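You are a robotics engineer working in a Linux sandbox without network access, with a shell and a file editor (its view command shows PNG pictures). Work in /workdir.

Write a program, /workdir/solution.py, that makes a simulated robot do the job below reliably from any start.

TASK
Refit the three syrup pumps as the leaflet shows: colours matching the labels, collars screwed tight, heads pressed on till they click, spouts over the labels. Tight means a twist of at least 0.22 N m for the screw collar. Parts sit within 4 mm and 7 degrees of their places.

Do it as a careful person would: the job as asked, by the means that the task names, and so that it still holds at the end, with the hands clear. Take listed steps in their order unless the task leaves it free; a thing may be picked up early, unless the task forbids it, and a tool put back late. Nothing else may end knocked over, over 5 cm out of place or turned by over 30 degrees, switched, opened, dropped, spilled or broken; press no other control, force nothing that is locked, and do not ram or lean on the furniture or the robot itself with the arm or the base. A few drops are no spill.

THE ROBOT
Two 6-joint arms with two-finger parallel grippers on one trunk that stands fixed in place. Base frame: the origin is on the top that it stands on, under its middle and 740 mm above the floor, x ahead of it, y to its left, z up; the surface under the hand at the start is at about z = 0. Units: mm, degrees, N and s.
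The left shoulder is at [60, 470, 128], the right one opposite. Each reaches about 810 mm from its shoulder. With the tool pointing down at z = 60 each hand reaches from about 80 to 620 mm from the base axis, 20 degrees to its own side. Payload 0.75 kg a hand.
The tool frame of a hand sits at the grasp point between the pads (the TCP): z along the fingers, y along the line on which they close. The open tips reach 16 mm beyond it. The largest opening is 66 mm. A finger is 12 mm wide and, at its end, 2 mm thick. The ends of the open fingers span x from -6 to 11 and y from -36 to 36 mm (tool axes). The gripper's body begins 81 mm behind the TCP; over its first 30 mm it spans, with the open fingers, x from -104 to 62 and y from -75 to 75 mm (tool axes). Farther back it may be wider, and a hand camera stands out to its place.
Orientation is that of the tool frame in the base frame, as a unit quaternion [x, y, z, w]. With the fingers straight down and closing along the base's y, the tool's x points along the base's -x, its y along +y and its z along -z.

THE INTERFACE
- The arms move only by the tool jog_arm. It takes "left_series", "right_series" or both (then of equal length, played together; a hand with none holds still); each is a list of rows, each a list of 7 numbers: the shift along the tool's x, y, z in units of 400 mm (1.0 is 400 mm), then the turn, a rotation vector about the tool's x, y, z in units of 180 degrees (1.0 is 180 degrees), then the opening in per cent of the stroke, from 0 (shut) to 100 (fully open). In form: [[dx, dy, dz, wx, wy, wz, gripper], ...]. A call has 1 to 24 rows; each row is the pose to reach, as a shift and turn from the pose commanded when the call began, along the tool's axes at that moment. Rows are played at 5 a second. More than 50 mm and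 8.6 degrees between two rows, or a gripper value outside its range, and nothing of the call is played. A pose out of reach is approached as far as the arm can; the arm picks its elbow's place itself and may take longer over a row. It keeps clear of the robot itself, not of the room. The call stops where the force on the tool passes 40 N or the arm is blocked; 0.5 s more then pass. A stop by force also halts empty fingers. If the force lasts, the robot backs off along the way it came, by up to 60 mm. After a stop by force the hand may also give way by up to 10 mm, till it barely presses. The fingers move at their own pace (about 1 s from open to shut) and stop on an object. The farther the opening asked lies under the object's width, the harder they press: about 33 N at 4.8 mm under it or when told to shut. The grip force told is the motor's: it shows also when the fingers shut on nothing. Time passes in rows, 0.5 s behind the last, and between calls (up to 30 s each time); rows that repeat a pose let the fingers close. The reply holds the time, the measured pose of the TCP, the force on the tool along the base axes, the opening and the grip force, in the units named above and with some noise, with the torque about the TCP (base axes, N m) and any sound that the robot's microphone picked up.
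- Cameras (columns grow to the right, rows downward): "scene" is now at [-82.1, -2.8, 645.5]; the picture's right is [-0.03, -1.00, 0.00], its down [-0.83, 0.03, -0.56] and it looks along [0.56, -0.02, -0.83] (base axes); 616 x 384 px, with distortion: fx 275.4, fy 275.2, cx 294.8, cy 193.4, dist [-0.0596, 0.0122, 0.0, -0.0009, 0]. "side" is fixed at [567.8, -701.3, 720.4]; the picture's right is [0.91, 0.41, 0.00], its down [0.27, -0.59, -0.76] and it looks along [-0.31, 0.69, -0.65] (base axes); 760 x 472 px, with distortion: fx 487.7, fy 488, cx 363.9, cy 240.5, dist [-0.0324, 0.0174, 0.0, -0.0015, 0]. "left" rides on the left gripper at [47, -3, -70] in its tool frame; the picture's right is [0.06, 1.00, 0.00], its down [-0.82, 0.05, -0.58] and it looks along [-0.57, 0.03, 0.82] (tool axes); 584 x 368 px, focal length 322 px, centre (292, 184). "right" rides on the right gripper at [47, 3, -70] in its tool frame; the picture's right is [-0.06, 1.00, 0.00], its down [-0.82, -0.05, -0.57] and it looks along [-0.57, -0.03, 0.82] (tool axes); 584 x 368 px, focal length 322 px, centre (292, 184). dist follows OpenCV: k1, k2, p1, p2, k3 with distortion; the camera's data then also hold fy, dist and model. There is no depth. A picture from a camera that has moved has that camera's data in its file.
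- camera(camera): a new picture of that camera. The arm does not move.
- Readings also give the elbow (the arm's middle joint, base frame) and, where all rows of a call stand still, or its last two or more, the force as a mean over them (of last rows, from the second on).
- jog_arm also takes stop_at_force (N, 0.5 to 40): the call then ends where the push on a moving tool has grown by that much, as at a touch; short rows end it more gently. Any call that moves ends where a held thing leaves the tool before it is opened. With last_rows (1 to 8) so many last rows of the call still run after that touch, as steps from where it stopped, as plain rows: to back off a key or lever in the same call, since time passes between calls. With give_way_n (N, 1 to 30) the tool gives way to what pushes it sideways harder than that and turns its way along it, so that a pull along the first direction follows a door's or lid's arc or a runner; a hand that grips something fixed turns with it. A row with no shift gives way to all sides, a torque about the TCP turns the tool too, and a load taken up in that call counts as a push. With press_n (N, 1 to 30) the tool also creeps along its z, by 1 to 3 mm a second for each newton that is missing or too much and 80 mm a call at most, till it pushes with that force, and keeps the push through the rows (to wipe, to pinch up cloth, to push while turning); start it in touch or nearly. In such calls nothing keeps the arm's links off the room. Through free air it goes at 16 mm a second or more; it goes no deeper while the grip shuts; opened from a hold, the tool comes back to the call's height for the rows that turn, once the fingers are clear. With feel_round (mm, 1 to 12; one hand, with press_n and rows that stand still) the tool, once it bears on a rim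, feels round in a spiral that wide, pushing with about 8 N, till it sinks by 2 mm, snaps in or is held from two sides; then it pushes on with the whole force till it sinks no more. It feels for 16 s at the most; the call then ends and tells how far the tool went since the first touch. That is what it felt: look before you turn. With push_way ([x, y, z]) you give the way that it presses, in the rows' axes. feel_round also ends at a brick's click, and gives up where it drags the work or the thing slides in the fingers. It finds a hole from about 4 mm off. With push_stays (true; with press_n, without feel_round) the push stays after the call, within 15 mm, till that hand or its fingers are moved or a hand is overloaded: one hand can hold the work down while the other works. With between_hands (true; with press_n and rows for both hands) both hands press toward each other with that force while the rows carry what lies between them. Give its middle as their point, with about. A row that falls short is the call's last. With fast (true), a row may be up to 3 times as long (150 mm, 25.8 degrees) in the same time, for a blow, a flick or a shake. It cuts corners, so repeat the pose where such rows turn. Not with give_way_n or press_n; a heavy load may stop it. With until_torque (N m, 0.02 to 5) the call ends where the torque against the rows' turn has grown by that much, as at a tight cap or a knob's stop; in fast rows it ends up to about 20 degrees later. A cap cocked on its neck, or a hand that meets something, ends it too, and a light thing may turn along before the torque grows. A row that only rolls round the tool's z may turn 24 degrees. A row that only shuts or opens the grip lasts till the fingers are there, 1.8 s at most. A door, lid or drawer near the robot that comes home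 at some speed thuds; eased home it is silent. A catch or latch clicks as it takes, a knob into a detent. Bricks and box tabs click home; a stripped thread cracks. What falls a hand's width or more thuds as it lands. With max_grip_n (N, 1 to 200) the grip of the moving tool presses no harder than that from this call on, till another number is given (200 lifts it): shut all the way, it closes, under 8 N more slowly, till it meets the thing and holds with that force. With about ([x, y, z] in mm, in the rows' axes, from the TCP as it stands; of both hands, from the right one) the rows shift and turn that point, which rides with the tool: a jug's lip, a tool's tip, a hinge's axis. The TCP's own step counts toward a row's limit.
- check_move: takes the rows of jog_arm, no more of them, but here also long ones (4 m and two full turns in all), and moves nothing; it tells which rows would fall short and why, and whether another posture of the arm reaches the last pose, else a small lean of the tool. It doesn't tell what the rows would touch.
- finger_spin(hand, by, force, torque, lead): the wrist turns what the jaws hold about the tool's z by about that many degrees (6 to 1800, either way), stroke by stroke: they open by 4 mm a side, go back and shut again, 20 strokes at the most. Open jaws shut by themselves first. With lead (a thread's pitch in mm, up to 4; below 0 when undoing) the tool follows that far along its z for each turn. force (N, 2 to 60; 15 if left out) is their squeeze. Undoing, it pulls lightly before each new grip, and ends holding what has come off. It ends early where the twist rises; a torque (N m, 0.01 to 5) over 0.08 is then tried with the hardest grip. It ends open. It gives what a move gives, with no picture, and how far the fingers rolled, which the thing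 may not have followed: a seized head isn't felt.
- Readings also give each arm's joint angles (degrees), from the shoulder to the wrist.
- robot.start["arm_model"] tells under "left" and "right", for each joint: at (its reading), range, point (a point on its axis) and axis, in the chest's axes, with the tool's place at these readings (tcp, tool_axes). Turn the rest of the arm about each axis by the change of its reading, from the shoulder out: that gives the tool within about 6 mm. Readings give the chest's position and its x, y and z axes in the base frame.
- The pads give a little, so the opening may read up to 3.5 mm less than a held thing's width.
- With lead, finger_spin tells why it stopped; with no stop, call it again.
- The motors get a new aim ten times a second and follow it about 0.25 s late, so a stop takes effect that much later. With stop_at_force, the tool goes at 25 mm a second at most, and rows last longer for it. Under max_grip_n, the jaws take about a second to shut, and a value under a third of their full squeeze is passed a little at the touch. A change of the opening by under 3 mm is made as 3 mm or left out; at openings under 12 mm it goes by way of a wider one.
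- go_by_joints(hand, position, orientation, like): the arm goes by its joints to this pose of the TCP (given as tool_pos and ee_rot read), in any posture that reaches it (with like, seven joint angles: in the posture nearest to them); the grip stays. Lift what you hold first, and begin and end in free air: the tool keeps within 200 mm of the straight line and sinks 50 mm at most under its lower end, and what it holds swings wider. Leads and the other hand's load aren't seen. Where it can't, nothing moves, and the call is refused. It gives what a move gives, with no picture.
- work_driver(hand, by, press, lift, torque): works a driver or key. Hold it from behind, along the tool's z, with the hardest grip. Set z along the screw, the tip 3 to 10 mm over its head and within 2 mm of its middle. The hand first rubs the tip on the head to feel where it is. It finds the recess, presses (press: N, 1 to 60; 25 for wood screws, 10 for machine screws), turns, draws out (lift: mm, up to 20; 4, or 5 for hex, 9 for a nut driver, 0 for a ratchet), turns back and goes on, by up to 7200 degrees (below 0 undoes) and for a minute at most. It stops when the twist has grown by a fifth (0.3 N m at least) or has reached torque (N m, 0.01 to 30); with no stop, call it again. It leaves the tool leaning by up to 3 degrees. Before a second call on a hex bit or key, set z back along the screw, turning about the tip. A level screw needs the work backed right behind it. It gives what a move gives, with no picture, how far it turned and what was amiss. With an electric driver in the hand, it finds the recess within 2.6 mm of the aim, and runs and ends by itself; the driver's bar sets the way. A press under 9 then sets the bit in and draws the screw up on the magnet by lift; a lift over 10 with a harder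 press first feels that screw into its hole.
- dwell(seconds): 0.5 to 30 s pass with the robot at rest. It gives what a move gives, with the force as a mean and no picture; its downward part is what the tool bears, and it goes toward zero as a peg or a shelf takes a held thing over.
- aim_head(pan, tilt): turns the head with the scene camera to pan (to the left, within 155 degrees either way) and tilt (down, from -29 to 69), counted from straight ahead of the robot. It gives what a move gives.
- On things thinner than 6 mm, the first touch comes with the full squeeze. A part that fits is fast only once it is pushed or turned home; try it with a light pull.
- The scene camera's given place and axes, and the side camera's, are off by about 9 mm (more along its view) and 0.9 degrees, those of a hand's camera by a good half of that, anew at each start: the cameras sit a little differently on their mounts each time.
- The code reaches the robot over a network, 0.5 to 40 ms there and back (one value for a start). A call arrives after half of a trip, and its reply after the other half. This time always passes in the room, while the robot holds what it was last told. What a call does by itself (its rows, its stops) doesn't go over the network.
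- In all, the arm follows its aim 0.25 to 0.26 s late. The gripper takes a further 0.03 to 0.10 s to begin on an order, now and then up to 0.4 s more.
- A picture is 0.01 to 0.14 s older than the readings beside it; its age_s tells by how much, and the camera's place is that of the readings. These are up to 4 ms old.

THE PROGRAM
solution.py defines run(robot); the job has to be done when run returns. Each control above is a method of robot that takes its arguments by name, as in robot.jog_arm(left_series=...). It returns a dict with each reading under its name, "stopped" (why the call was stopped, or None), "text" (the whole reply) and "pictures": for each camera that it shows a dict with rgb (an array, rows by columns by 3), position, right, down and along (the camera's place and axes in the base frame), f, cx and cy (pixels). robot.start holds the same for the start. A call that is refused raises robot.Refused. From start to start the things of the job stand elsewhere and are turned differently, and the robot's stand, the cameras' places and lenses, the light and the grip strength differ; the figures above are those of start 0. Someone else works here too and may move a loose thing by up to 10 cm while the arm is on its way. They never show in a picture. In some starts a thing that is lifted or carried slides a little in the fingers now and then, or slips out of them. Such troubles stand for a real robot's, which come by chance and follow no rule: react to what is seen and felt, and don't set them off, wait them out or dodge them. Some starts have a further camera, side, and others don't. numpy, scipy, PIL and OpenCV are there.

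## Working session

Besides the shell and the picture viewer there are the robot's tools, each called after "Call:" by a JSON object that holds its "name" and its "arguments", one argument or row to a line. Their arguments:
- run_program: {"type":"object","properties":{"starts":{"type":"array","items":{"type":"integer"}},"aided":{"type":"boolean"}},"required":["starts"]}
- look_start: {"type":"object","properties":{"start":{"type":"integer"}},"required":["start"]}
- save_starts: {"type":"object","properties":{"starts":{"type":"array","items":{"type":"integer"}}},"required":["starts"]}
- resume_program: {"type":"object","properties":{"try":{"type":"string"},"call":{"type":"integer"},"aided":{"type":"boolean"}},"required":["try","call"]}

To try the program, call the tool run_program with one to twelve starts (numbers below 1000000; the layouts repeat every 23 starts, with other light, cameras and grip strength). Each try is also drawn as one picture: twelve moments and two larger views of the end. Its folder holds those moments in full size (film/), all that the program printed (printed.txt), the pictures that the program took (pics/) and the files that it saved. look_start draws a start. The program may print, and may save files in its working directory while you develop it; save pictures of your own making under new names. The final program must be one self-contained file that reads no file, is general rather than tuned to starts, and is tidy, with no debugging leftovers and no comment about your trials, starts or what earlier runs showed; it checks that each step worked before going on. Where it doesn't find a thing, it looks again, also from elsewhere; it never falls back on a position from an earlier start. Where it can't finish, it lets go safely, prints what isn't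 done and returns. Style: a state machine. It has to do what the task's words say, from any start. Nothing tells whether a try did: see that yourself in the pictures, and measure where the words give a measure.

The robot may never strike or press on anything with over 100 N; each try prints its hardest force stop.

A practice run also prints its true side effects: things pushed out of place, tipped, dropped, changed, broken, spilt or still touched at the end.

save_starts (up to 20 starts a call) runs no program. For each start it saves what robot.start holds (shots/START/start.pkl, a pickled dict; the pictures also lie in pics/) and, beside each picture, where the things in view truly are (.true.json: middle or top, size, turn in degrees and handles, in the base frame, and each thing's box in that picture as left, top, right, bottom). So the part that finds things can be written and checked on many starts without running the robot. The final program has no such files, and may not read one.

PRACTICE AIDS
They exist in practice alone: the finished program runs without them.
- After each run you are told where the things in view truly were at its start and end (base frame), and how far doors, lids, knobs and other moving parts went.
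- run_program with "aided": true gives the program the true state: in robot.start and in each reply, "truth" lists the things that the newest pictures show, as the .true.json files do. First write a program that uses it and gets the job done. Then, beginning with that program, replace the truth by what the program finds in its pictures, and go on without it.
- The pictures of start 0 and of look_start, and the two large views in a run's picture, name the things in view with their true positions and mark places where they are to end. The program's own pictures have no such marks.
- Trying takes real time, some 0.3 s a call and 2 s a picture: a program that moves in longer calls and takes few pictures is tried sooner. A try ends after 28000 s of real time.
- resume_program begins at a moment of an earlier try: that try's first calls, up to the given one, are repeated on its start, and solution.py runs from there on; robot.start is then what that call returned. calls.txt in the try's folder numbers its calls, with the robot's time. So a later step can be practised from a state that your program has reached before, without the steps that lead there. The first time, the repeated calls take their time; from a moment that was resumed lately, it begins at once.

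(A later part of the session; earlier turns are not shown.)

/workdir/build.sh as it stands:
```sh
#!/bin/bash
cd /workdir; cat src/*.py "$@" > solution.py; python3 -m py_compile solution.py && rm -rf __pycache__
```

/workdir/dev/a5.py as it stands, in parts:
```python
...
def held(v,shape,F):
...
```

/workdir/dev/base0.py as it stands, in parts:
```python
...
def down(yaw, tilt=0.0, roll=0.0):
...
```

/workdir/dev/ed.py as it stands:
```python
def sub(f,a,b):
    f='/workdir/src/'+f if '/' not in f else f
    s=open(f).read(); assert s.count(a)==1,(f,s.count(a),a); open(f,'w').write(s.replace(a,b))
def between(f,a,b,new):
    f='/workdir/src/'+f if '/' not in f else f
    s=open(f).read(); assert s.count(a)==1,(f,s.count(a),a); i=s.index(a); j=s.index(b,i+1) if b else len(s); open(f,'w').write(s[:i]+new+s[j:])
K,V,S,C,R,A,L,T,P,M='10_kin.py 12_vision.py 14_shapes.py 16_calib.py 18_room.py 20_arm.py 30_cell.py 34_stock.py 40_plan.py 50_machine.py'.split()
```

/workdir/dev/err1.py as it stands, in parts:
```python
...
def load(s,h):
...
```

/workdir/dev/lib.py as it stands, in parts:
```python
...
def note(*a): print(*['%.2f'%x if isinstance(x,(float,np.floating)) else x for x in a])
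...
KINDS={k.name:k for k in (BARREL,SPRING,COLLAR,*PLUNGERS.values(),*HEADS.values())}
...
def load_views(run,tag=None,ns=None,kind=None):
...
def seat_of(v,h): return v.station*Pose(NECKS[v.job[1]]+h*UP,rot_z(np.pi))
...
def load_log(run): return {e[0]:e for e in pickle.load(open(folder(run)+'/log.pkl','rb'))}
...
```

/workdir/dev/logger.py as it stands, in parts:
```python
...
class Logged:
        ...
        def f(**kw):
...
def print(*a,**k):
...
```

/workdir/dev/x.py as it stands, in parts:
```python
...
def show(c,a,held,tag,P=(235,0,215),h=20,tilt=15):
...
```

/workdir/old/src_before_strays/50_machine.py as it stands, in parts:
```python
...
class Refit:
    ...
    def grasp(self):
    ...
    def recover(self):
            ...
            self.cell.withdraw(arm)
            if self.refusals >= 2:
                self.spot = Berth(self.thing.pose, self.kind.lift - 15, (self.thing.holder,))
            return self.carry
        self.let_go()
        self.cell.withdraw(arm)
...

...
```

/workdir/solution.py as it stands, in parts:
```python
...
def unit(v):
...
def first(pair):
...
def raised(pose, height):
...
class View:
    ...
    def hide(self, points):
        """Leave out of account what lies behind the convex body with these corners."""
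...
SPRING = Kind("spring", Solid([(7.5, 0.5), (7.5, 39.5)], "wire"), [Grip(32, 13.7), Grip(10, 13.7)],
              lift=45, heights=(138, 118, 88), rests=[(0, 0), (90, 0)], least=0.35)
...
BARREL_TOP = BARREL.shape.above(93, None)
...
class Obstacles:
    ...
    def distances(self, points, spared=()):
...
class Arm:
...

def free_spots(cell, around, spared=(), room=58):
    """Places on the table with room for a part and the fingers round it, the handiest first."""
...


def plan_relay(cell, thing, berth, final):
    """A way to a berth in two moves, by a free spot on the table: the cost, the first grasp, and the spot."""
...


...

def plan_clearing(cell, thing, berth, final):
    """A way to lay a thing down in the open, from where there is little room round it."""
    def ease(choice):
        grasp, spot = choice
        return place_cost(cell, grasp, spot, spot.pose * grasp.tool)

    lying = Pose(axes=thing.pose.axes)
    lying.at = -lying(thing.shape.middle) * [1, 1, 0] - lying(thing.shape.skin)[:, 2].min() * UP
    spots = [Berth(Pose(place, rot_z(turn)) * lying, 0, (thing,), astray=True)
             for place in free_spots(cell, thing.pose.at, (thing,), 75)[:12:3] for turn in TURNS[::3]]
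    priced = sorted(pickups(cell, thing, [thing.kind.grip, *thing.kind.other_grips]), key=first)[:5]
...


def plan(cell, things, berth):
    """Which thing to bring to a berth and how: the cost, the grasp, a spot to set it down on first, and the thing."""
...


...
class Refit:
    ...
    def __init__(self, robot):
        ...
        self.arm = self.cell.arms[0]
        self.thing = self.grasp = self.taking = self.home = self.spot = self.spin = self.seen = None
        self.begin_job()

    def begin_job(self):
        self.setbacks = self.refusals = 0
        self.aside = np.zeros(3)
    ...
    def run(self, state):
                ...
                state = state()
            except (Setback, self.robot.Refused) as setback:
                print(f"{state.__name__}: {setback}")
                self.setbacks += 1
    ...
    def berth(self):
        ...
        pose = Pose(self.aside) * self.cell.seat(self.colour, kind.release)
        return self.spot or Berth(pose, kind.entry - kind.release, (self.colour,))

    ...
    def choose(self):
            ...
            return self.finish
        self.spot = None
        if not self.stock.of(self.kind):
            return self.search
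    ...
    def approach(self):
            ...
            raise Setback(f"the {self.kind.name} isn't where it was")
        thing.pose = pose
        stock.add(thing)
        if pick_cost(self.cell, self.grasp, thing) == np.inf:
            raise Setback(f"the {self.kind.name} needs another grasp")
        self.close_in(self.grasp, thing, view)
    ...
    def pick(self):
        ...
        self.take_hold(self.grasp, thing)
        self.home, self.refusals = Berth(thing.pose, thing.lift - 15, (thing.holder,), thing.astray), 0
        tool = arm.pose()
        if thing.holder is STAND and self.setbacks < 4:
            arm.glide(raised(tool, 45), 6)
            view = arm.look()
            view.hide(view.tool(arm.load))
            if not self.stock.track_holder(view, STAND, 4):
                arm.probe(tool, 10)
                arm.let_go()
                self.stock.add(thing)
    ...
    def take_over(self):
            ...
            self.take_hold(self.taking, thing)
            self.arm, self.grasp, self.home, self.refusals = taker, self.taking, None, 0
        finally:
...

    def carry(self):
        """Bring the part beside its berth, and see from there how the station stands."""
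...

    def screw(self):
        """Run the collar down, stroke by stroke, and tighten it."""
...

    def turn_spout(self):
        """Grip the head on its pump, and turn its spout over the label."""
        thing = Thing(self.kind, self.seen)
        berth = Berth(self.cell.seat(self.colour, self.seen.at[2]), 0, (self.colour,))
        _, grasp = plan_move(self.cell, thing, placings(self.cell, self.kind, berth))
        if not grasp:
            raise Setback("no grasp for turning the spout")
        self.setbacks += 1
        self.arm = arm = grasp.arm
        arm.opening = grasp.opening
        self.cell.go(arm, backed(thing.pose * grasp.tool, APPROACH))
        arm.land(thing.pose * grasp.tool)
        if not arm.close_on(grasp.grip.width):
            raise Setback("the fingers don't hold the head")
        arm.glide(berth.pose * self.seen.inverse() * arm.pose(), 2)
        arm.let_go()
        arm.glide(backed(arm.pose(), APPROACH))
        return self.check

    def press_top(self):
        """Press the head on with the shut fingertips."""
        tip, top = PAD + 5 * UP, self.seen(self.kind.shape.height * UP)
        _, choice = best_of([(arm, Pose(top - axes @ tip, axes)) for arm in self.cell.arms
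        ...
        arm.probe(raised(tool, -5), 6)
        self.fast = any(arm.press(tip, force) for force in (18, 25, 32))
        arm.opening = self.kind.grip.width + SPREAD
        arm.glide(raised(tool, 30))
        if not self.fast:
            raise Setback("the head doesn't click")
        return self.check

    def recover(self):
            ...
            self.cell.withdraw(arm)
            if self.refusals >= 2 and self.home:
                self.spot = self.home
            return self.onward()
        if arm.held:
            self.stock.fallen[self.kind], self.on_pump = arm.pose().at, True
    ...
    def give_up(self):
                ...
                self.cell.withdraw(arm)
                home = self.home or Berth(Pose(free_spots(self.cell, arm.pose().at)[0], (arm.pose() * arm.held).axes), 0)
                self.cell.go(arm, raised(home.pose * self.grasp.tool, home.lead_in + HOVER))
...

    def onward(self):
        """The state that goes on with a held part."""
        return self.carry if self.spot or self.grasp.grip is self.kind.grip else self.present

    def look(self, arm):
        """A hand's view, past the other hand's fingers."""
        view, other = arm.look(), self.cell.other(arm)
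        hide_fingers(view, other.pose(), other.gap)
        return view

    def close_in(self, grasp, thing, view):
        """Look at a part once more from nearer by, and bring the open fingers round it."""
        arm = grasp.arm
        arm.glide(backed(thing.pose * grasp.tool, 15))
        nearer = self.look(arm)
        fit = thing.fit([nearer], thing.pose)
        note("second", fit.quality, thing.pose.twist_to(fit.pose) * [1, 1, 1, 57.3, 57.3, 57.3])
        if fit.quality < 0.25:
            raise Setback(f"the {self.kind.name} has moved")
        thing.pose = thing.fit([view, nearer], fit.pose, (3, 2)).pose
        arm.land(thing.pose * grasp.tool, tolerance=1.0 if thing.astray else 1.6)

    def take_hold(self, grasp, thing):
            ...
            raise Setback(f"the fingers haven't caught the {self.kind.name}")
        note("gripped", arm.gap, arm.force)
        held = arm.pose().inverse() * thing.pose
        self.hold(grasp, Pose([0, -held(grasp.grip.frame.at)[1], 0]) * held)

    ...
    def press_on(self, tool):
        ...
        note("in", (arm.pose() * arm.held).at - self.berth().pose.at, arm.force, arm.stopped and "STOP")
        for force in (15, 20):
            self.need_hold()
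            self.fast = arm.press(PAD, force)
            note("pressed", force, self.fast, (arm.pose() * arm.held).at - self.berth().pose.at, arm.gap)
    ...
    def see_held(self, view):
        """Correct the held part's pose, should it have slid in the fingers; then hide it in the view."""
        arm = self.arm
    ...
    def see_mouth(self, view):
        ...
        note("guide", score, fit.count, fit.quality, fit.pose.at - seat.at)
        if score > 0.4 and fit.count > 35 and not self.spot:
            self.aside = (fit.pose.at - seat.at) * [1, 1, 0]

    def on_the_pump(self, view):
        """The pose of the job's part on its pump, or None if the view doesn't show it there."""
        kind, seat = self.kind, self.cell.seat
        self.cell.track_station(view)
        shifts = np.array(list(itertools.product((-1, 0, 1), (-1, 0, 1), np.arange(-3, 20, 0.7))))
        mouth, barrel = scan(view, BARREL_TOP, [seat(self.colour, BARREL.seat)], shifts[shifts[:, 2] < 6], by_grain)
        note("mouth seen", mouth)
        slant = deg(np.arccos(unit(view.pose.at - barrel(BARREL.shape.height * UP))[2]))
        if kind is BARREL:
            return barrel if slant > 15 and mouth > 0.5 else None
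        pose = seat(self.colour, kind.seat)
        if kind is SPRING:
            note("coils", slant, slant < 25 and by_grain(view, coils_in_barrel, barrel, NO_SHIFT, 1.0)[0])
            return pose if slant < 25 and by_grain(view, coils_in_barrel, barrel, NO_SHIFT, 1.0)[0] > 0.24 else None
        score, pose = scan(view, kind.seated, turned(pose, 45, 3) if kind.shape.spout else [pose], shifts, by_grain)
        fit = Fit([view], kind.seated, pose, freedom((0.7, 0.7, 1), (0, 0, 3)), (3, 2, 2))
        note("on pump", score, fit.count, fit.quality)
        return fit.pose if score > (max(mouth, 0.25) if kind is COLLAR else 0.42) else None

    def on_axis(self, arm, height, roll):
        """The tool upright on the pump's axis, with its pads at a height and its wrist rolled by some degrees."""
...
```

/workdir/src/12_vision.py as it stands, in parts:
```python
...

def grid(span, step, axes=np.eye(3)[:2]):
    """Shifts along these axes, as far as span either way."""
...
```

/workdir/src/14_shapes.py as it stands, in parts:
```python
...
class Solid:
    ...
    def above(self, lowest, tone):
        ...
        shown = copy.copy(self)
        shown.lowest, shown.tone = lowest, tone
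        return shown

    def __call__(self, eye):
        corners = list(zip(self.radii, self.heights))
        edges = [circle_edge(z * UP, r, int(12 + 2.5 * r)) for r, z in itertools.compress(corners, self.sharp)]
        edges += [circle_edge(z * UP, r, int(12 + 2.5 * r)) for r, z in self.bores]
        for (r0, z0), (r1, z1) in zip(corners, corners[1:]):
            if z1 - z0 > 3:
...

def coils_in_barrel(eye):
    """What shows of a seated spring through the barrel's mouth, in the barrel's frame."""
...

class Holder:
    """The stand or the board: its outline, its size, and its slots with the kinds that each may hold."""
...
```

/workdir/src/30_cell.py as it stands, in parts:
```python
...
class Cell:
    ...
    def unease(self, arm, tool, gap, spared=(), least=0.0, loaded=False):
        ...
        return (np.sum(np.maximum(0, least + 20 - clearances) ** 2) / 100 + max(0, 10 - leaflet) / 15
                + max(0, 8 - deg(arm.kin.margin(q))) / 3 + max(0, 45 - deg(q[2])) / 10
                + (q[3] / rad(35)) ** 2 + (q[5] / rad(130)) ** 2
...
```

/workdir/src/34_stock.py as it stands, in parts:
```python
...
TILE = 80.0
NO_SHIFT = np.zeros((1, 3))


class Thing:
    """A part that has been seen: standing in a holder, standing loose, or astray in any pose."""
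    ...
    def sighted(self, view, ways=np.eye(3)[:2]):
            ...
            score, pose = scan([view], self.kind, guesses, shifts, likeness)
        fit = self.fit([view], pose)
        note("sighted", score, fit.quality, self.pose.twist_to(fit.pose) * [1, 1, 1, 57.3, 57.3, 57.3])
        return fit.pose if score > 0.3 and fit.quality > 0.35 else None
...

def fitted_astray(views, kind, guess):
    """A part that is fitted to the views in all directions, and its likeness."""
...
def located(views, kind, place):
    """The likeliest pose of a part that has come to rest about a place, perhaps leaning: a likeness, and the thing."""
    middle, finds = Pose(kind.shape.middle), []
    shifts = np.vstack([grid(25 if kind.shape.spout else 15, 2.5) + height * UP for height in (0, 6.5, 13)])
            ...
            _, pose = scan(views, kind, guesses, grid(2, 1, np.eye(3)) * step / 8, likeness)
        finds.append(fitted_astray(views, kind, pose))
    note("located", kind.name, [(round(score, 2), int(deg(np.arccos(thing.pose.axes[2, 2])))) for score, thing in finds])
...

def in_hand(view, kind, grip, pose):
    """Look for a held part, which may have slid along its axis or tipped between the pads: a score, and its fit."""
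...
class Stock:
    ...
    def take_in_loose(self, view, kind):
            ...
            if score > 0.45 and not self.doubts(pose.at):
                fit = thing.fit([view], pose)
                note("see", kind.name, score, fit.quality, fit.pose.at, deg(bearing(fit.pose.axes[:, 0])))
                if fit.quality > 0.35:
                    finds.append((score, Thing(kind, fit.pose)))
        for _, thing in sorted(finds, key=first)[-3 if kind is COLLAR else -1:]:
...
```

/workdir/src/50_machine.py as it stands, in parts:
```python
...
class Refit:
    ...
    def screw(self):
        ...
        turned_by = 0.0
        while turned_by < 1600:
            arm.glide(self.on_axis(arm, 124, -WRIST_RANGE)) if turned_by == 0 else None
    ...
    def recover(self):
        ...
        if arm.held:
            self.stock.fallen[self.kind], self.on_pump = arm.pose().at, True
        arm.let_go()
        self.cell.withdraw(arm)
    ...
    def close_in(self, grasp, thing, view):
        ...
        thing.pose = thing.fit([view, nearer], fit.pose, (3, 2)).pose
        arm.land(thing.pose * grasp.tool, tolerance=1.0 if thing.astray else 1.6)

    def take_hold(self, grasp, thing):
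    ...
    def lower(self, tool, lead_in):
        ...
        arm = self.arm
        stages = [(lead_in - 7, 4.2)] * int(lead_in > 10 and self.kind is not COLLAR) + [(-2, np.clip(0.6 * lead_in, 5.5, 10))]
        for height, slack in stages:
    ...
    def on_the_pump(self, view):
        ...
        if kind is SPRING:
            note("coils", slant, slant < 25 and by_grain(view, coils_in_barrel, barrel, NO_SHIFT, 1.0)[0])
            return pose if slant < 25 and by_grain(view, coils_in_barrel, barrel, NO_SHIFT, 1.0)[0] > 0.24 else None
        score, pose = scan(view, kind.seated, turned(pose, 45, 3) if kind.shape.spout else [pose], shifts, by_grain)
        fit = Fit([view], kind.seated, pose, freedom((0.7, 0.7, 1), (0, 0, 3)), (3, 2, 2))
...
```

```bash
cd /workdir/dev && cat > e.py <<'E'
from ed import *
between(S,"def coils_in_barrel(","class Holder:",'''def coil_in_barrel(view, barrel):
    """How much of a seated spring's top coil shows as a light line through the barrel's mouth, from 0 to 1."""
    eye, shares = barrel.inverse()(view.pose.at), [0.0]
    for height, shift in itertools.product(range(95, 99), grid(1.5, 0.5)):
        coil = circle_edge(height * UP + shift, 6.8, 60)
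        rays = eye - coil[:, 0]
        at_mouth = coil[:, 0] + rays * (BARREL.shape.height - height) / rays[:, 2:]
        coil = coil[norm(at_mouth[:, :2], axis=1) < 7.5]
        if len(coil) >= 20:
            points = barrel(coil[:, 0] + np.multiply.outer((-0.8, 0, 0.8), coil[:, 2]))
            inner, on, outer = sample(view.light, view.project(points))
            shares.append(np.mean(on > np.maximum(inner, outer)))
    return max(shares)


''')
sub(M,'''            note("coils", slant, slant < 25 and by_grain(view, coils_in_barrel, barrel, NO_SHIFT, 1.0)[0])
            return pose if slant < 25 and by_grain(view, coils_in_barrel, barrel, NO_SHIFT, 1.0)[0] > 0.24 else None
''','''            note("coils", slant, coil_in_barrel(view, barrel))
            return pose if slant < 27 and coil_in_barrel(view, barrel) > 0.45 else None
''')
sub(M,'''            self.stock.fallen[self.kind], self.on_pump = arm.pose().at, True
''','''            self.stock.fallen[self.kind] = arm.pose().at
            self.on_pump = norm((arm.pose().at - self.cell.seat(self.colour, 0).at)[:2]) < 60
''')
sub(M,"np.clip(0.6 * lead_in, 5.5, 10)","np.clip(0.6 * lead_in, 5.5, 16)")
sub(M,"while turned_by < 1600:","while turned_by < 2000:")
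sub(L,"max(0, 45 - deg(q[2])) / 10","(max(0, 46 - deg(q[2])) / 6) ** 2")
sub(M,'''        arm.land(thing.pose * grasp.tool, tolerance=1.0 if thing.astray else 1.6)
''','''        arm.land(backed(thing.pose * grasp.tool, 6 * thing.astray), tolerance=1.6)
        if thing.astray:
            arm.probe(thing.pose * grasp.tool, 8)
''')
E
python3 e.py; cat > t11.py <<'E'
from t10 import *
S=np.array([(coil_in_barrel(v,b),t,s) for v,b,s,t,r in D]); P=np.sort(S[S[:,1]>0,0]); A=np.sort(S[S[:,1]==0,0])
print('P',P[:6],np.median(P).round(2),'A',np.median(A).round(2),A[-6:])
E
python3 t11.py
cat > t12.py <<'E'
from lib import *
D=[]
for run in sorted(os.listdir('/workdir/runs')):
  if run[:3] in('022',):
    L=load_log(run); st=[t for e in L.values() for t in (e[3].get('truth') or []) if 'station' in t['name']][0]
    for v in load_views(run,'approach check search carry insert'):
        F=Pose(v.station.at*[1,1,0],v.station.axes)*Pose(np.array(st['centre'])*[1,1,0],rot_z(rad(st['yaw']+90))).inverse()
        for t in L[v.n][3].get('truth') or []:
            if 'pump head' in t['name'] and t['tilt']<4:
                k=HEADS[t['name'].split()[0]]; p=F*Pose(t['centre'],rot_z(rad(t['yaw']-90)))*Pose([-18.3,0,-12])
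                if norm(p.at-v.pose.at)<330 and v.showing(p(k.shape.skin[:40])).mean()>.7 and (v.kind is k or v.n%3==0):
                    body=copy.copy(k.shape); body.spout=()
                    s,q=scan(v,body,[p],grid(6,1),lambda *a:by_grain(*a,.7)); f=Fit([v],body,q,freedom((2,2,1),0),(3,2))
                    if s>.3: D.append((v.rgb,v.clear>.5,v.pose.at,v.pose.axes,v.focal,v.centre,f.pose.at,f.pose.axes,k.name,v.tag,run,v.n))
print(len(D)); pickle.dump(D,open('spout.pkl','wb'))
E
python3 t12.py
```

```text
P [0.43 0.53 0.58 0.58 0.59 0.59] 0.68 A 0.26 [0.36 0.38 0.4  0.4  0.42 0.5 ]
113
```

```bash
cd /workdir/dev && sed -i 's/itertools.product(range(95, 99), grid(1.5, 0.5))/itertools.product(range(95, 99), grid(2, 0.5))/' ../src/14_shapes.py && python3 t11.py; cat > t13.py <<'E'
from lib import *
D=[]
for rgb,cl,at,ax,f,c,ba,bx,k,tag,run,n in pickle.load(open('spout.pkl','rb')):
    v=View(dict(rgb=rgb,position=at,right=ax[:,0],down=ax[:,1],along=ax[:,2],f=f[0],cx=c[0]+.5,cy=c[1]+.5)); v.clear=cl.astype(np.float32); D.append((v,KINDS[k],Pose(ba,bx),tag,run,n))
def spout_score(view,kind,pose):
    (a,b,radius),_=kind.shape.spout
    eye=pose.inverse()(view.pose.at)
    edges=np.vstack([e for e,_ in kind.shape(eye)]); edges=edges[(edges[:,0,0]>16)&(edges[:,0,0]<42)]
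    if len(edges)<4: return 0,0,0
    g=by_grain(view,lambda eye:[(edges,None)],pose,NO_SHIFT,.5)[0]
    inner=view.project(pose(edges[:,0]-2*edges[:,2]))[None]; outer=view.project(pose(edges[:,0]+2*edges[:,2]))[None]
    t=sample(view.tone(kind.shape.tone)*view.clear,inner).sum()/40
    t2=((sample(view.tone(kind.shape.tone),inner)-sample(view.tone(kind.shape.tone),outer))*sample(view.clear,inner)*sample(view.clear,outer)).sum()/40
    return g*min(1,len(edges)/30),t,t2
if __name__=='__main__':
  A=np.arange(-180,180,3); R=np.array([[spout_score(v,k,spun(p,rad(a))) for a in A] for v,k,p,*_ in D]); pickle.dump(R,open('R.pkl','wb'))
  for name,S in dict(g=R[...,0],gt=R[...,0]*R[...,1],t2=R[...,2],m=(R[...,0]*R[...,1]+R[...,2])/2,mn=np.minimum(R[...,0],R[...,1])).items():
    good=S[:,abs(A)<=6].max(1); bad=S[:,abs(A)>15].max(1); e=A[S.argmax(1)]
    print(name,'good q',np.quantile(good,[.05,.1,.2,.3,.5]),'bad',np.sort(bad)[-5:],'wrong wins',np.sort(bad[bad>good])[-4:],'err',np.std(e[good>bad]).round(1))
E
python3 t13.py
```

```text
P [0.53 0.58 0.59 0.61 0.61 0.61] 0.69 A 0.32 [0.4  0.42 0.42 0.43 0.44 0.52]
g good q [0.56 0.69 0.78 0.81 0.86] bad [0.78 0.86 0.86 0.88 0.88] wrong wins [0.86 0.86 0.88 0.88] err 0.7
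gt good q [0.26 0.42 0.56 0.65 0.75] bad [0.25 0.25 0.25 0.27 0.28] wrong wins [0.02 0.08 0.16] err 0.8
t2 good q [0.34 0.48 0.55 0.66 0.78] bad [0.49 0.5  0.5  0.51 0.52] wrong wins [0.2  0.21 0.23] err 1.9
m good q [0.29 0.44 0.55 0.67 0.76] bad [0.36 0.36 0.38 0.39 0.39] wrong wins [0.1  0.18] err 1.1
mn good q [0.42 0.54 0.65 0.73 0.82] bad [0.33 0.33 0.34 0.36 0.36] wrong wins [0.11 0.19] err 1.1
```

```bash
cd /workdir/dev && cat > e.py <<'E'
from ed import *
sub(S,'''def coil_in_barrel(''','''def spout_seen(view, kind, pose):
    """A standing head's pose, spun to where the view shows its spout; None if that doesn't show."""
    def score(pose):
        toned = sample(view.tone(kind.shape.tone) * view.clear, view.project(pose(core))[None]).mean()
        return toned * by_grain(view, lambda eye: [(np.vstack(flanks(eye, root, 3.4, 3.4, 26)), None)], pose, NO_SHIFT, 0.5)[0]

    root = pointing((16, 0, 16.4), SPOUT[0][1])
    core = root(np.arange(26)[:, None] * UP)
    best = max(turned(pose, 180, 2), key=score)
    note("spout", score(best))
    return best if score(best) > 0.3 else None


def coil_in_barrel(''')
sub(T,"NO_SHIFT = np.zeros((1, 3))\n","")
sub(V,"def grid(span,","NO_SHIFT = np.zeros((1, 3))\n\n\ndef grid(span,")
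E
python3 e.py; cat > t14.py <<'E'
from t13 import *
import lib
SC=[]
lib.note=lambda *a:SC.append(a[1])
E=[]
for v,k,p,tag,run,n in D:
    q=spout_seen(v,k,p); E.append(np.nan if q is None else deg(p.twist_to(q)[5]))
E=np.array(E); print(len(E),'none',np.isnan(E).sum(),'err',np.sort(abs(E[~np.isnan(E)]))[-5:],[ (d[3],round(float(s),2)) for d,e,s in zip(D,E,SC) if np.isnan(e)])
SC.clear(); E=[]
for i in range(40):
    st=pickle.load(open(f'/workdir/shots/{i}/start.pkl','rb')); v=View(st['pictures']['scene'])
    for t in json.load(open(glob.glob(f'/workdir/shots/{i}/pics/*scene*.true.json')[0])):
        if 'pump head' in t['name']:
            k=HEADS[t['name'].split()[0]]; p=Pose(t['centre'],rot_z(rad(t['yaw']-90)))*Pose([-18.3,0,-12])
            s,q=scan(v,k.shape,turned(p,15,15),grid(30,2.5)); q=Thing(k,q).fit([v],q).pose
            if s>.45: r=spout_seen(v,k,q); E.append(np.nan if r is None else deg(p.twist_to(r)[5]))
E=np.array(E); print(len(E),'none',np.isnan(E).sum(),'err',np.sort(abs(E[~np.isnan(E)]))[-8:],np.sort(SC)[:30])
E
python3 t14.py
```

```text
113 none 6 err [2. 2. 2. 2. 4.] [('insert', 0.08), ('approach', 0.1), ('approach', 0.18), ('search', 0.29), ('carry', 0.01), ('approach', 0.14)]Traceback (most recent call last):
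  File "/workdir/dev/t14.py", line 13, in <module>
    if 'pump head' in t['name']:
                      ~^^^^^^^^
TypeError: string indices must be integers, not 'str'
```

```bash
cd /workdir/dev && sed -i "s/for t in json.load(open(glob.glob(f'\/workdir\/shots\/{i}\/pics\/\*scene\*.true.json')\[0\])):/for t in json.load(open(glob.glob(f'\/workdir\/shots\/{i}\/pics\/*scene*.true.json')[0]))['things']:/" t14.py && python3 t14.py
```

```text
113 none 6 err [2. 2. 2. 2. 4.] [('insert', 0.08), ('approach', 0.1), ('approach', 0.18), ('search', 0.29), ('carry', 0.01), ('approach', 0.14)]
119 none 22 err [1.93 2.12 2.21 2.27 2.39 2.7  2.73 3.05] [0.   0.   0.   0.02 0.03 0.03 0.04 0.06 0.15 0.15 0.15 0.19 0.19 0.2  0.23 0.25 0.25 0.26 0.28 0.28 0.28 0.3  0.3  0.31 0.32 0.32 0.33 0.33 0.33 0.33]
```

```bash
cd /workdir/dev && cat > e.py <<'E'
from ed import *
sub(S,'''        shown.lowest, shown.tone = lowest, tone
        return shown
''','''        shown.lowest, shown.tone = lowest, tone
        return shown

    def spoutless(self):
        body = copy.copy(self)
        body.spout = ()
        return body
''')
sub(T,'''        fit = self.fit([view], pose)
        note("sighted"''','''        if self.shape.spout and not self.astray:
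            pose = spout_seen(view, self.kind, pose) or pose
        fit = self.fit([view], pose)
        note("sighted"''')
sub(T,"if fit.quality > 0.35:\n                    finds","if fit.quality > 0.35 and (kind is COLLAR or not view.arm or spout_seen(view, kind, fit.pose)):\n                    finds")
sub(T,'''                fit = thing.fit([view], pose)
''','''                pose = kind.shape.spout and spout_seen(view, kind, pose) or pose
                fit = thing.fit([view], pose)
''')
sub(T,'''def fitted_astray(''','''def tipped(pose, pivot, angle):
    """A pose, and those that are turned from it by an angle each way round a point of its own."""
    turns = np.vstack([np.zeros(3), np.eye(3), -np.eye(3)]) * angle
    return [(pose * Pose(pivot)).moved(np.r_[0, 0, 0, turn]) * Pose(-pivot) for turn in turns]


def fitted_astray(''')
between(T,"    middle, finds = Pose(kind.shape.middle), []","        finds.append(fitted_astray(views, kind, pose))",'''    finds, fineness = [], min(1, 70 / kind.shape.height)
    shifts = np.vstack([grid(25 if kind.shape.spout else 15, 2.5) + height * UP for height in (0, 6.5, 13)])
    for rest in kind.rests:
        _, pose = scan(views, kind, [Pose(place) * pose for pose in rest], shifts, likeness)
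        for step in (12, 8, 5, 3):
            guesses = tipped(pose, kind.shape.middle, rad(step) * fineness)
            _, pose = scan(views, kind, guesses, grid(2, 1, np.eye(3)) * step / 8, likeness)
''')
sub(T,'''def in_hand(''','''def head_on_plunger(view, kind, seat):
    """The pose of a head on its plunger, whether it is on straight or not; None if the view doesn't show it."""
    body = kind.shape.spoutless()
    shifts = grid(3, 1) + np.arange(-3, 12, 1.0)[:, None, None] * UP
    guesses = tipped(seat, -10 * UP, rad(10))
    tolls = np.array([[0.05 * (k > 0)] for k in range(len(guesses))]) + 0.01 * norm(shifts, axis=2).ravel()
    score, pose = scan(view, body, guesses, shifts.reshape(-1, 3), by_grain, tolls)
    pose = score > 0.4 and spout_seen(view, kind, pose)
    note("head", score)
    return pose and Fit([view], kind.shape, pose, freedom(1, 3), (3, 2, 2)).pose


def in_hand(''')
E
python3 e.py; cat > t15.py <<'E'
from lib import *
import lib
for run in sorted(os.listdir('/workdir/runs')):
  if run[:3] in('022',):
    L=load_log(run)
    for v in load_views(run,'check',kind='head'):
        SC=[]; lib.note=lambda *a:SC.append(round(float(a[1]),2))
        t=[t for t in L[v.n][3]['truth'] if t['name']==v.job[1]+' pump head']; s=seat_of(v,170); p=head_on_plunger(v,v.kind,s)
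        print(run[4:],v.n,t and (int(t[0]['centre'][2]),t[0]['tilt'],int(deg(wrap(rad(t[0]['yaw']+90))))),SC,p and ((p.at-s.at).round(1),'tilt %.0f spin %.0f'%(deg(np.arccos(p.axes[2,2])),deg(wrap(bearing(p.axes[:,0])-bearing(s.axes[:,0]))))))
E
python3 t15.py
```

```text
start12 681 (181, 2, 0) [0.88, 0.64] (array([0.5, 0.3, 0.2]), 'tilt 2 spin -1')
start12 704 (181, 0, 0) [0.87, 0.73] (array([-0.2, -0.8,  0.4]), 'tilt 1 spin 1')
start12 726 (180, 0, 0) [0.84, 0.65] (array([-0.8, -1. , -0.1]), 'tilt 2 spin 1')
start13 504 (180, 1, 0) [0.68, 0.7] (array([-2.1,  1.1,  1.1]), 'tilt 1 spin -0')
start13 528 (180, 1, 0) [0.82, 0.66] (array([ 0.2, -0.3, -0.1]), 'tilt 1 spin 0')
start13 551 (180, 1, 154) [0.35, 0.75] (array([-0.2,  0.5, -0.2]), 'tilt 1 spin 154')
start13 561 (180, 2, 166) [0.87, 0.69] (array([0. , 0.1, 0.6]), 'tilt 2 spin 166')
start13 570 (177, 13, -142) [0.81, 0.45] (array([ 2.7,  4. , -2.2]), 'tilt 11 spin -146')
start13 572 (177, 13, -142) [0.52, 0.48] (array([1.9, 2.4, 3.8]), 'tilt 4 spin -146')
start13 577 (177, 13, -142) [0.51, 0.63] (array([2.9, 2.8, 0.9]), 'tilt 11 spin -141')
start14 488 (180, 2, 0) [0.92, 0.67] (array([-0.7,  0.1,  1.3]), 'tilt 2 spin -1')
start14 509 (180, 0, 0) [0.81, 0.67] (array([-0.3, -0.4,  0. ]), 'tilt 1 spin 1')
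start14 530 (180, 1, 0) [0.81, 0.61] (array([-1.3,  0.2,  0.5]), 'tilt 1 spin 1')
start15 473 (181, 3, 0) [0.91, 0.66] (array([-0.1,  1. ,  1. ]), 'tilt 5 spin -4')
start15 494 (180, 1, 0) [0.72, 0.63] (array([-1.1, -0.4,  0.3]), 'tilt 2 spin 1')
start15 517 (180, 2, 0) [0.72, 0.52] (array([-0.8,  0.1,  0.7]), 'tilt 2 spin 0')
start16 541 (181, 2, 8) [0.95, 0.61] (array([-1. , -0. ,  0.4]), 'tilt 2 spin 8')
start16 551 (181, 2, 0) [0.62, 0.64] (array([-0.3, -0.5, -1.6]), 'tilt 1 spin 1')
start16 560 (181, 2, -35) [0.73, 0.63] (array([-0.7, -0.3, -0.6]), 'tilt 2 spin -36')
start16 569 (180, 2, -73) [0.59, 0.61] (array([-0.3,  0.9,  0.4]), 'tilt 2 spin -72')
start16 576 (180, 2, -112) [0.84, 0.62] (array([ 0. ,  1.1, -1.1]), 'tilt 1 spin -113')
start16 584 (180, 2, -94) [0.78, 0.67] (array([-0.8, -0.3,  0. ]), 'tilt 3 spin -94')
start16 593 (180, 2, -136) [0.82, 0.66] (array([-1. ,  0.9, -0.6]), 'tilt 1 spin -136')
start16 602 (177, 14, -117) [0.95, 0.56] (array([1.6, 2.8, 3.5]), 'tilt 12 spin -119')
start16 604 (177, 14, -117) [0.14, 0.56] None
start16 608 (177, 14, -117) [0.42, 0.62] (array([2.3, 3.8, 2. ]), 'tilt 3 spin 57')
start16 619 (177, 14, -155) [0.52, 0.66] (array([ 5.1,  0.9, -1.5]), 'tilt 10 spin -152')
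start16 621 (177, 14, -155) [0.01, 0.7] None
start16 626 (177, 14, -155) [0.41, 0.77] (array([4.6, 2.1, 0.7]), 'tilt 10 spin 52')
start17 586 (180, 1, 0) [0.91, 0.66] (array([-0.1,  0.4,  0.3]), 'tilt 1 spin 1')
start17 611 (181, 0, 0) [0.66, 0.69] (array([-1. , -0.4,  0.5]), 'tilt 1 spin 1')
start17 634 (180, 1, 0) [0.7, 0.68] (array([-0.6, -0.8,  0.7]), 'tilt 1 spin 0')
```

```bash
cd /workdir/dev && cat > e.py <<'E'
from ed import *
sub(S,"def spout_seen(view, kind, pose):","def spout_seen(view, kind, pose, least=0.3):")
sub(S,"return best if score(best) > 0.3 else None","return best if score(best) > least else None")
sub(T,"pose = score > 0.4 and spout_seen(view, kind, pose)","pose = spout_seen(view, kind, pose, 0.45) if score > 0.4 else None")
between(P,"def free_spots(","def plan_relay(",'''def free_spots(cell, around, spared=()):
    """Places on the table with room for a part and the fingers round it, the handiest first."""
    places = np.array([[x, y, 20.0] for x in range(80, 420, 30) for y in range(-420, 421, 30)])
    room = np.minimum(cell.obstacles.distances(places, ("table", *spared)).min(0), cell.leaflet.distances(places)[0] + 18)
    remote = abs(places[:, 1] - around[1] / 2) + 0.3 * abs(places[:, 0] - 200) + 3 * np.maximum(0, 75 - room)
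    return (places * [1, 1, 0])[[k for k in np.argsort(remote) if room[k] > 50]]


def open_spot(cell, grasp, thing):
    """The easiest berth on the table for a thing, as it lies now and in this grasp: the cost, and the berth."""
    lying = Pose(axes=thing.pose.axes)
    lying.at = -lying(thing.shape.middle) * [1, 1, 0] - lying(thing.shape.skin)[:, 2].min() * UP
    spots = [Berth(Pose(place, rot_z(turn)) * lying, 0, (thing,), astray=True)
             for place in free_spots(cell, thing.pose.at, (thing,))[:18:3] for turn in TURNS[::3]]
    return best_of(spots, lambda spot: place_cost(cell, grasp, spot, spot.pose * grasp.tool))


''')
between(P,"def plan_clearing(","def plan(",'''def plan_clearing(cell, thing, berth, final):
    """A way to lay a thing down in the open, from where there is little room round it."""
    plans = [(np.inf, None, None)]
    for cost, grasp in sorted(pickups(cell, thing, [thing.kind.grip, *thing.kind.other_grips]), key=first)[:5]:
        onward, spot = open_spot(cell, grasp, thing)
        plans.append((cost + onward + 40, grasp, spot))
    return min(plans, key=first)


''')
sub(M,"self.thing = self.grasp = self.taking = self.home = self.spot = self.spin = self.seen = None","self.thing = self.grasp = self.taking = self.spot = self.spin = self.seen = None")
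sub(M,"        return self.spot or Berth(pose,","        return Berth(pose,")
sub(M,"""        self.spot = None
        if not self.stock.of(self.kind):""","""        if not self.stock.of(self.kind):""")
sub(M,"""        thing.pose = pose
        stock.add(thing)
        if pick_cost(self.cell, self.grasp, thing) == np.inf:
""","""        turn, thing.pose = norm(thing.pose.twist_to(pose)[3:]), pose
        stock.add(thing)
        if turn > rad(25) or pick_cost(self.cell, self.grasp, thing) == np.inf:
""")
sub(M,"""        self.home, self.refusals = Berth(thing.pose, thing.lift - 15, (thing.holder,), thing.astray), 0
        tool = arm.pose()
""","""        tool = arm.pose()
""")
sub(M,"self.arm, self.grasp, self.home, self.refusals = taker, self.taking, None, 0","self.arm, self.grasp = taker, self.taking")
between(M,"    def carry(self):","    def screw(self):",'''    def set_down(self):
        """Put the part down on the table, to be picked up afresh."""
        arm, spot = self.arm, self.spot
        pose = spun(spot.pose, self.easiest_spin(spot))
        self.cell.go(arm, raised(pose * self.grasp.tool, 25))
        self.need_hold()
        self.see_held(arm.look())
        arm.land(raised(pose * self.grasp.tool, 10))
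        arm.probe(raised(pose * self.grasp.tool, -2), 10)
        arm.let_go()
        self.stock.add(Thing(self.kind, pose, astray=spot.astray))
        arm.glide(backed(arm.pose(), APPROACH))
        return self.choose

    def carry(self):
        """Bring the part beside its pump, and see from there how the station stands."""
        arm = self.arm
        self.spin = self.easiest_spin(self.berth())
        self.cell.go(arm, self.lookout())
        self.need_hold()
        view = arm.look()
        self.see_held(view)
        self.need_station(view)
        self.see_mouth(view)
        return self.insert

    def insert(self):
        """Lower the part into its berth; where it catches, lift it and try a little aside."""
        arm, lead_in = self.arm, self.berth().lead_in
        self.cell.go(arm, raised(self.letting_go(), lead_in + HOVER))
        for attempt, nudge in enumerate(NUDGES):
            self.need_hold()
            view = arm.look()
            if not self.see_held(view) and attempt:
                self.refusals += 2
                raise Setback(f"the {self.kind.name} has been pushed askew in the fingers")
            self.see_mouth(view)
            tool = self.letting_go()
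            tool.at += unit(tool.axes[:, :2].T * [1, 1, 0]).T @ nudge
            arm.land(raised(tool, lead_in + 4), arm.held.at)
            note("mouth", (arm.pose() * arm.held).at - self.berth().pose.at - lead_in * UP, self.aside)
            if self.press_on(tool) if self.kind.shape.spout else self.lower(tool, lead_in):
                return self.release
            arm.glide(raised(tool, lead_in + HOVER), 6)
        self.refusals += 1
        raise Setback(f"the {self.kind.name} doesn't go in")

    def release(self):
        arm, self.on_pump = self.arm, True
        arm.let_go()
        arm.glide(backed(arm.pose(), APPROACH))
        return self.check

    def check(self):
        """Look at the pump: is the part on it, and how does it sit?"""
        kind, arm, views = self.kind, self.arm, []
        top = self.cell.seat(self.colour, kind.seat)(kind.shape.skin[-8:])
        self.seen = arm.outlook().showing(arm.pose().inverse()(top)).mean() > 0.7 and self.on_the_pump(arm.look())
        for distance in (130, 160, 130):
            view = not self.seen and self.cell.look_at(top, distance, 35, views, (-10, -5) if kind is SPRING else (0, 20))
            if view:
                self.arm, self.seen = view.arm, self.on_the_pump(view)
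                views.append(view)
        if not self.seen:
            self.stock.fallen.setdefault(kind, top[0])
            self.on_pump = self.fast = False
            raise Setback(f"the {kind.name} isn't on the {self.colour} pump")
        seat = self.cell.seat(self.colour, kind.seat)
        note("sits", seat.twist_to(self.seen) * [1, 1, 1, 57.3, 57.3, 57.3])
        if kind is COLLAR and not self.fast:
            return self.screw
        if kind.shape.spout and (not self.fast or norm(self.seen.at - seat.at) > 3.5 or self.seen.axes[2, 2] < np.cos(rad(7))):
            return self.press_top
        if kind.shape.spout and abs(seat.twist_to(self.seen)[5]) > rad(4):
            return self.turn_spout
        self.cell.fitted[self.colour].append(kind)
        self.cell.set_station(self.cell.station)
        self.jobs.pop(0)
        self.begin_job()
        return self.choose

''')
between(M,"    def turn_spout(self):","    def press_top(self):",'''    def turn_spout(self):
        """Grip the head on its pump, and turn its spout toward the label."""
        seat = self.cell.seat(self.colour, self.kind.seat)
        off = bearing(seat.axes.T @ self.seen.axes[:, 0])
        thing = Thing(self.kind, Pose(self.seen.at, seat.axes @ rot_z(off)))
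        berth = Berth(spun(thing.pose, -np.clip(off, -rad(45), rad(45))), 0, (self.colour,))
        _, grasp = plan_move(self.cell, thing, placings(self.cell, self.kind, berth))
        self.tries += 1
        if not grasp or self.tries > SETBACKS:
            raise Setback("the spout can't be turned over the label")
        self.arm = arm = grasp.arm
        arm.opening = grasp.opening
        self.cell.go(arm, backed(thing.pose * grasp.tool, APPROACH))
        arm.land(thing.pose * grasp.tool)
        if not arm.close_on(grasp.grip.width):
            raise Setback("the fingers don't hold the head")
        arm.glide(berth.pose * thing.pose.inverse() * arm.pose(), 2)
        arm.let_go()
        arm.glide(backed(arm.pose(), APPROACH))
        return self.check

''')
sub(M,"self.setbacks = self.refusals = 0","self.setbacks = self.refusals = self.tries = 0")
sub(M,'''        self.fast = any(arm.press(tip, force) for force in (18, 25, 32))
        arm.opening = self.kind.grip.width + SPREAD
        arm.glide(raised(tool, 30))
        if not self.fast:
            raise Setback("the head doesn't click")
        return self.check
''','''        clicked = any(arm.press(tip, force) for force in (18, 25, 32))
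        self.fast |= clicked
        arm.opening = self.kind.grip.width + SPREAD
        arm.glide(raised(tool, 30))
        if not clicked:
            raise Setback("the head doesn't click")
        return self.check
''')
sub(M,'''            if self.refusals >= 2 and self.home:
                self.spot = self.home
            return self.onward()
''','''            if self.refusals >= 2:
                self.spot, self.refusals = self.way_out(), 0
            return self.onward()
''')
between(M,"                home = self.home or Berth(","        except (Setback, self.robot.Refused) as setback:\n            print(f\"give_up",'''                self.spot = self.way_out()
                self.set_down()
''')
between(M,"    def onward(self):","    def look(self, arm):",'''    def onward(self):
        """The state that goes on with a held part."""
        return self.set_down if self.spot else self.carry if self.grasp.grip is self.kind.grip else self.present

    def way_out(self):
        """A spot on which the held part can be set down."""
        _, spot = open_spot(self.cell, self.grasp, Thing(self.kind, self.arm.pose() * self.arm.held, astray=True))
        if not spot:
            raise Setback(f"there is no room to set the {self.kind.name} down")
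        return spot

    def easiest_spin(self, berth):
        """How far to spin the held part in a berth for the arm to reach there most easily."""
        _, spin = best_of([0.0] if self.kind.shape.spout or berth.astray else TURNS, lambda spin: place_cost(
            self.cell, self.grasp, berth, spun(berth.pose, spin) * self.grasp.tool))
        if spin is None:
            self.refusals += 2
            raise Setback(f"the {self.kind.name} can't be brought to its place in this grasp")
        return spin

''')
sub(M,'''        note("gripped", arm.gap, arm.force)
''','''        note("gripped", arm.gap, arm.force)
        self.refusals = 0
''')
sub(M,'''        for force in (15, 20):
            self.need_hold()
''','''        if norm((arm.pose() * arm.held).at[:2] - (tool * arm.held).at[:2]) > 2.7:
            return False
        for force in (15, 20):
            self.need_hold()
''')
sub(M,'''        """Correct the held part's pose, should it have slid in the fingers; then hide it in the view."""''','''        """Correct the held part's pose, should it have slid in the fingers, and hide it; tells whether it was made out."""''')
sub(M,'''        view.hide(view.tool(arm.load))

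    def see_mouth''','''        view.hide(view.tool(arm.load))
        return score > 0.3

    def see_mouth''')
sub(M,"if score > 0.4 and fit.count > 35 and not self.spot:","if score > 0.4 and fit.count > 35:")
between(M,"    def on_the_pump(self, view):","    def on_axis(",'''    def on_the_pump(self, view):
        """The pose of the job's part on its pump, or None if the view doesn't show it there."""
        self.cell.track_station(view)
        kind, seat = self.kind, self.cell.seat(self.colour, self.kind.seat)
        if kind.shape.spout:
            return head_on_plunger(view, kind, seat)
        shifts = np.array(list(itertools.product((-1, 0, 1), (-1, 0, 1), np.arange(-3, 20, 0.7))))
        mouth, barrel = scan(view, BARREL_TOP, [self.cell.seat(self.colour, BARREL.seat)], shifts[shifts[:, 2] < 6], by_grain)
        slant = deg(np.arccos(unit(view.pose.at - barrel(BARREL.shape.height * UP))[2]))
        note("mouth seen", mouth, slant)
        if kind is BARREL:
            return barrel if slant > 15 and mouth > 0.5 else None
        if kind is SPRING:
            note("coils", coil_in_barrel(view, barrel))
            return seat if slant < 27 and coil_in_barrel(view, barrel) > 0.48 else None
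        score, pose = scan(view, kind.seated, [seat], shifts, by_grain)
        note("on pump", score)
        return pose if score > (max(mouth, 0.25) if kind is COLLAR else 0.42) else None

''')
E
python3 e.py; cd ..; ./build.sh dev/logger.py; cat > dev/undef.py <<'E'
import ast,builtins,sys,symtable
src=open('/workdir/solution.py').read(); top=symtable.symtable(src,'s','exec'); G={s.get_name() for s in top.get_symbols() if s.is_assigned() or s.is_imported() or s.is_namespace()}|{'ROBOT'}
used=set()
def walk(t):
    for s in t.get_symbols():
        if s.is_referenced() and (s.is_global() or t is top):
            used.add(s.get_name())
            if s.get_name() not in G and not hasattr(builtins,s.get_name()): print('undefined',s.get_name(),t.get_name())
        if t.get_type()=='function' and s.is_assigned() and not s.is_referenced() and not s.get_name().startswith('_') and not any(s.get_name() in c.get_identifiers() for c in t.get_children()): print('unused local',s.get_name(),t.get_name())
    for c in t.get_children(): walk(c)
walk(top); print('unused globals',G-used)
tree=ast.parse(src); stored={n.attr for n in ast.walk(tree) if isinstance(n,ast.Attribute) and isinstance(n.ctx,ast.Store)}|{n.name for c in ast.walk(tree) if isinstance(c,ast.ClassDef) for n in c.body if isinstance(n,ast.FunctionDef)}
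loaded={n.attr for n in ast.walk(tree) if isinstance(n,ast.Attribute) and isinstance(n.ctx,ast.Load)}
print('attrs never read',{a for a in stored-loaded if a[:2]!='__'}); print('self attrs never set',{n.attr for n in ast.walk(tree) if isinstance(n,ast.Attribute) and isinstance(n.value,ast.Name) and n.value.id in('self','arm','cell','stock','thing','kind','grasp','view')}-stored)
E
python3 dev/undef.py
```

```text
unused local pose __init__
unused local at resting
unused local bend press
unused local tucked travel
unused local shape likeness
unused local pivot in_hand
unused local arm placings
unused local crowding plan_meeting
unused local poses plan_meeting
unused local axes poses
unused local top press_top
unused local ROBOT run
unused globals {'run', 'held_log'}
attrs never read {'persistent_load', 'persistent_id'}
self attrs never set set()
```

```bash
cd /workdir && ls && wc -l src/*.py solution.py && cat build.sh && ls dev | head -80
```

```text
build.sh
dev
old
pics
runs
shots
solution.py
src
start0
   145 src/10_kin.py
   262 src/12_vision.py
   230 src/14_shapes.py
    79 src/16_calib.py
    76 src/18_room.py
   198 src/20_arm.py
   255 src/30_cell.py
   303 src/34_stock.py
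   172 src/40_plan.py
   539 src/50_machine.py
  2327 solution.py
  4586 total
#!/bin/bash
cd /workdir; cat src/*.py "$@" > solution.py; python3 -m py_compile solution.py && rm -rf __pycache__
R.pkl
a1.py
a10.py
a11.py
a2.py
a3.py
a4.py
a5.py
a6.py
a7.py
a8.py
a9.py
b1.py
base0.py
c1.py
c2.py
c3.py
c4.py
cal0left.pkl
cal0right.pkl
cal1left.pkl
cal1right.pkl
cal3left.pkl
cal3right.pkl
coil.pkl
col1.py
col2.py
d1.py
dd.py
e.py
e1.py
e2.py
e3.py
e4.py
e5.py
e6.py
ed.py
err1.py
err2.py
f1.py
f2.py
f3.py
f4.py
fake.py
fing.py
fing2.py
fing3.py
fit1.py
fric.py
g1.py
g2.py
g3.py
g4.py
g5.py
h1.py
k1.py
k2.pkl
k2.py
kin.py
l.png
lay.pkl
lay.py
lib.py
logger.py
m1.png
m2.png
m3.png
mont.py
nt
o1.py
o1.txt
o2.txt
p1.py
pf.py
plot.py
poses0.pkl
poses1.pkl
poses3.pkl
q1.py
q2.py
```

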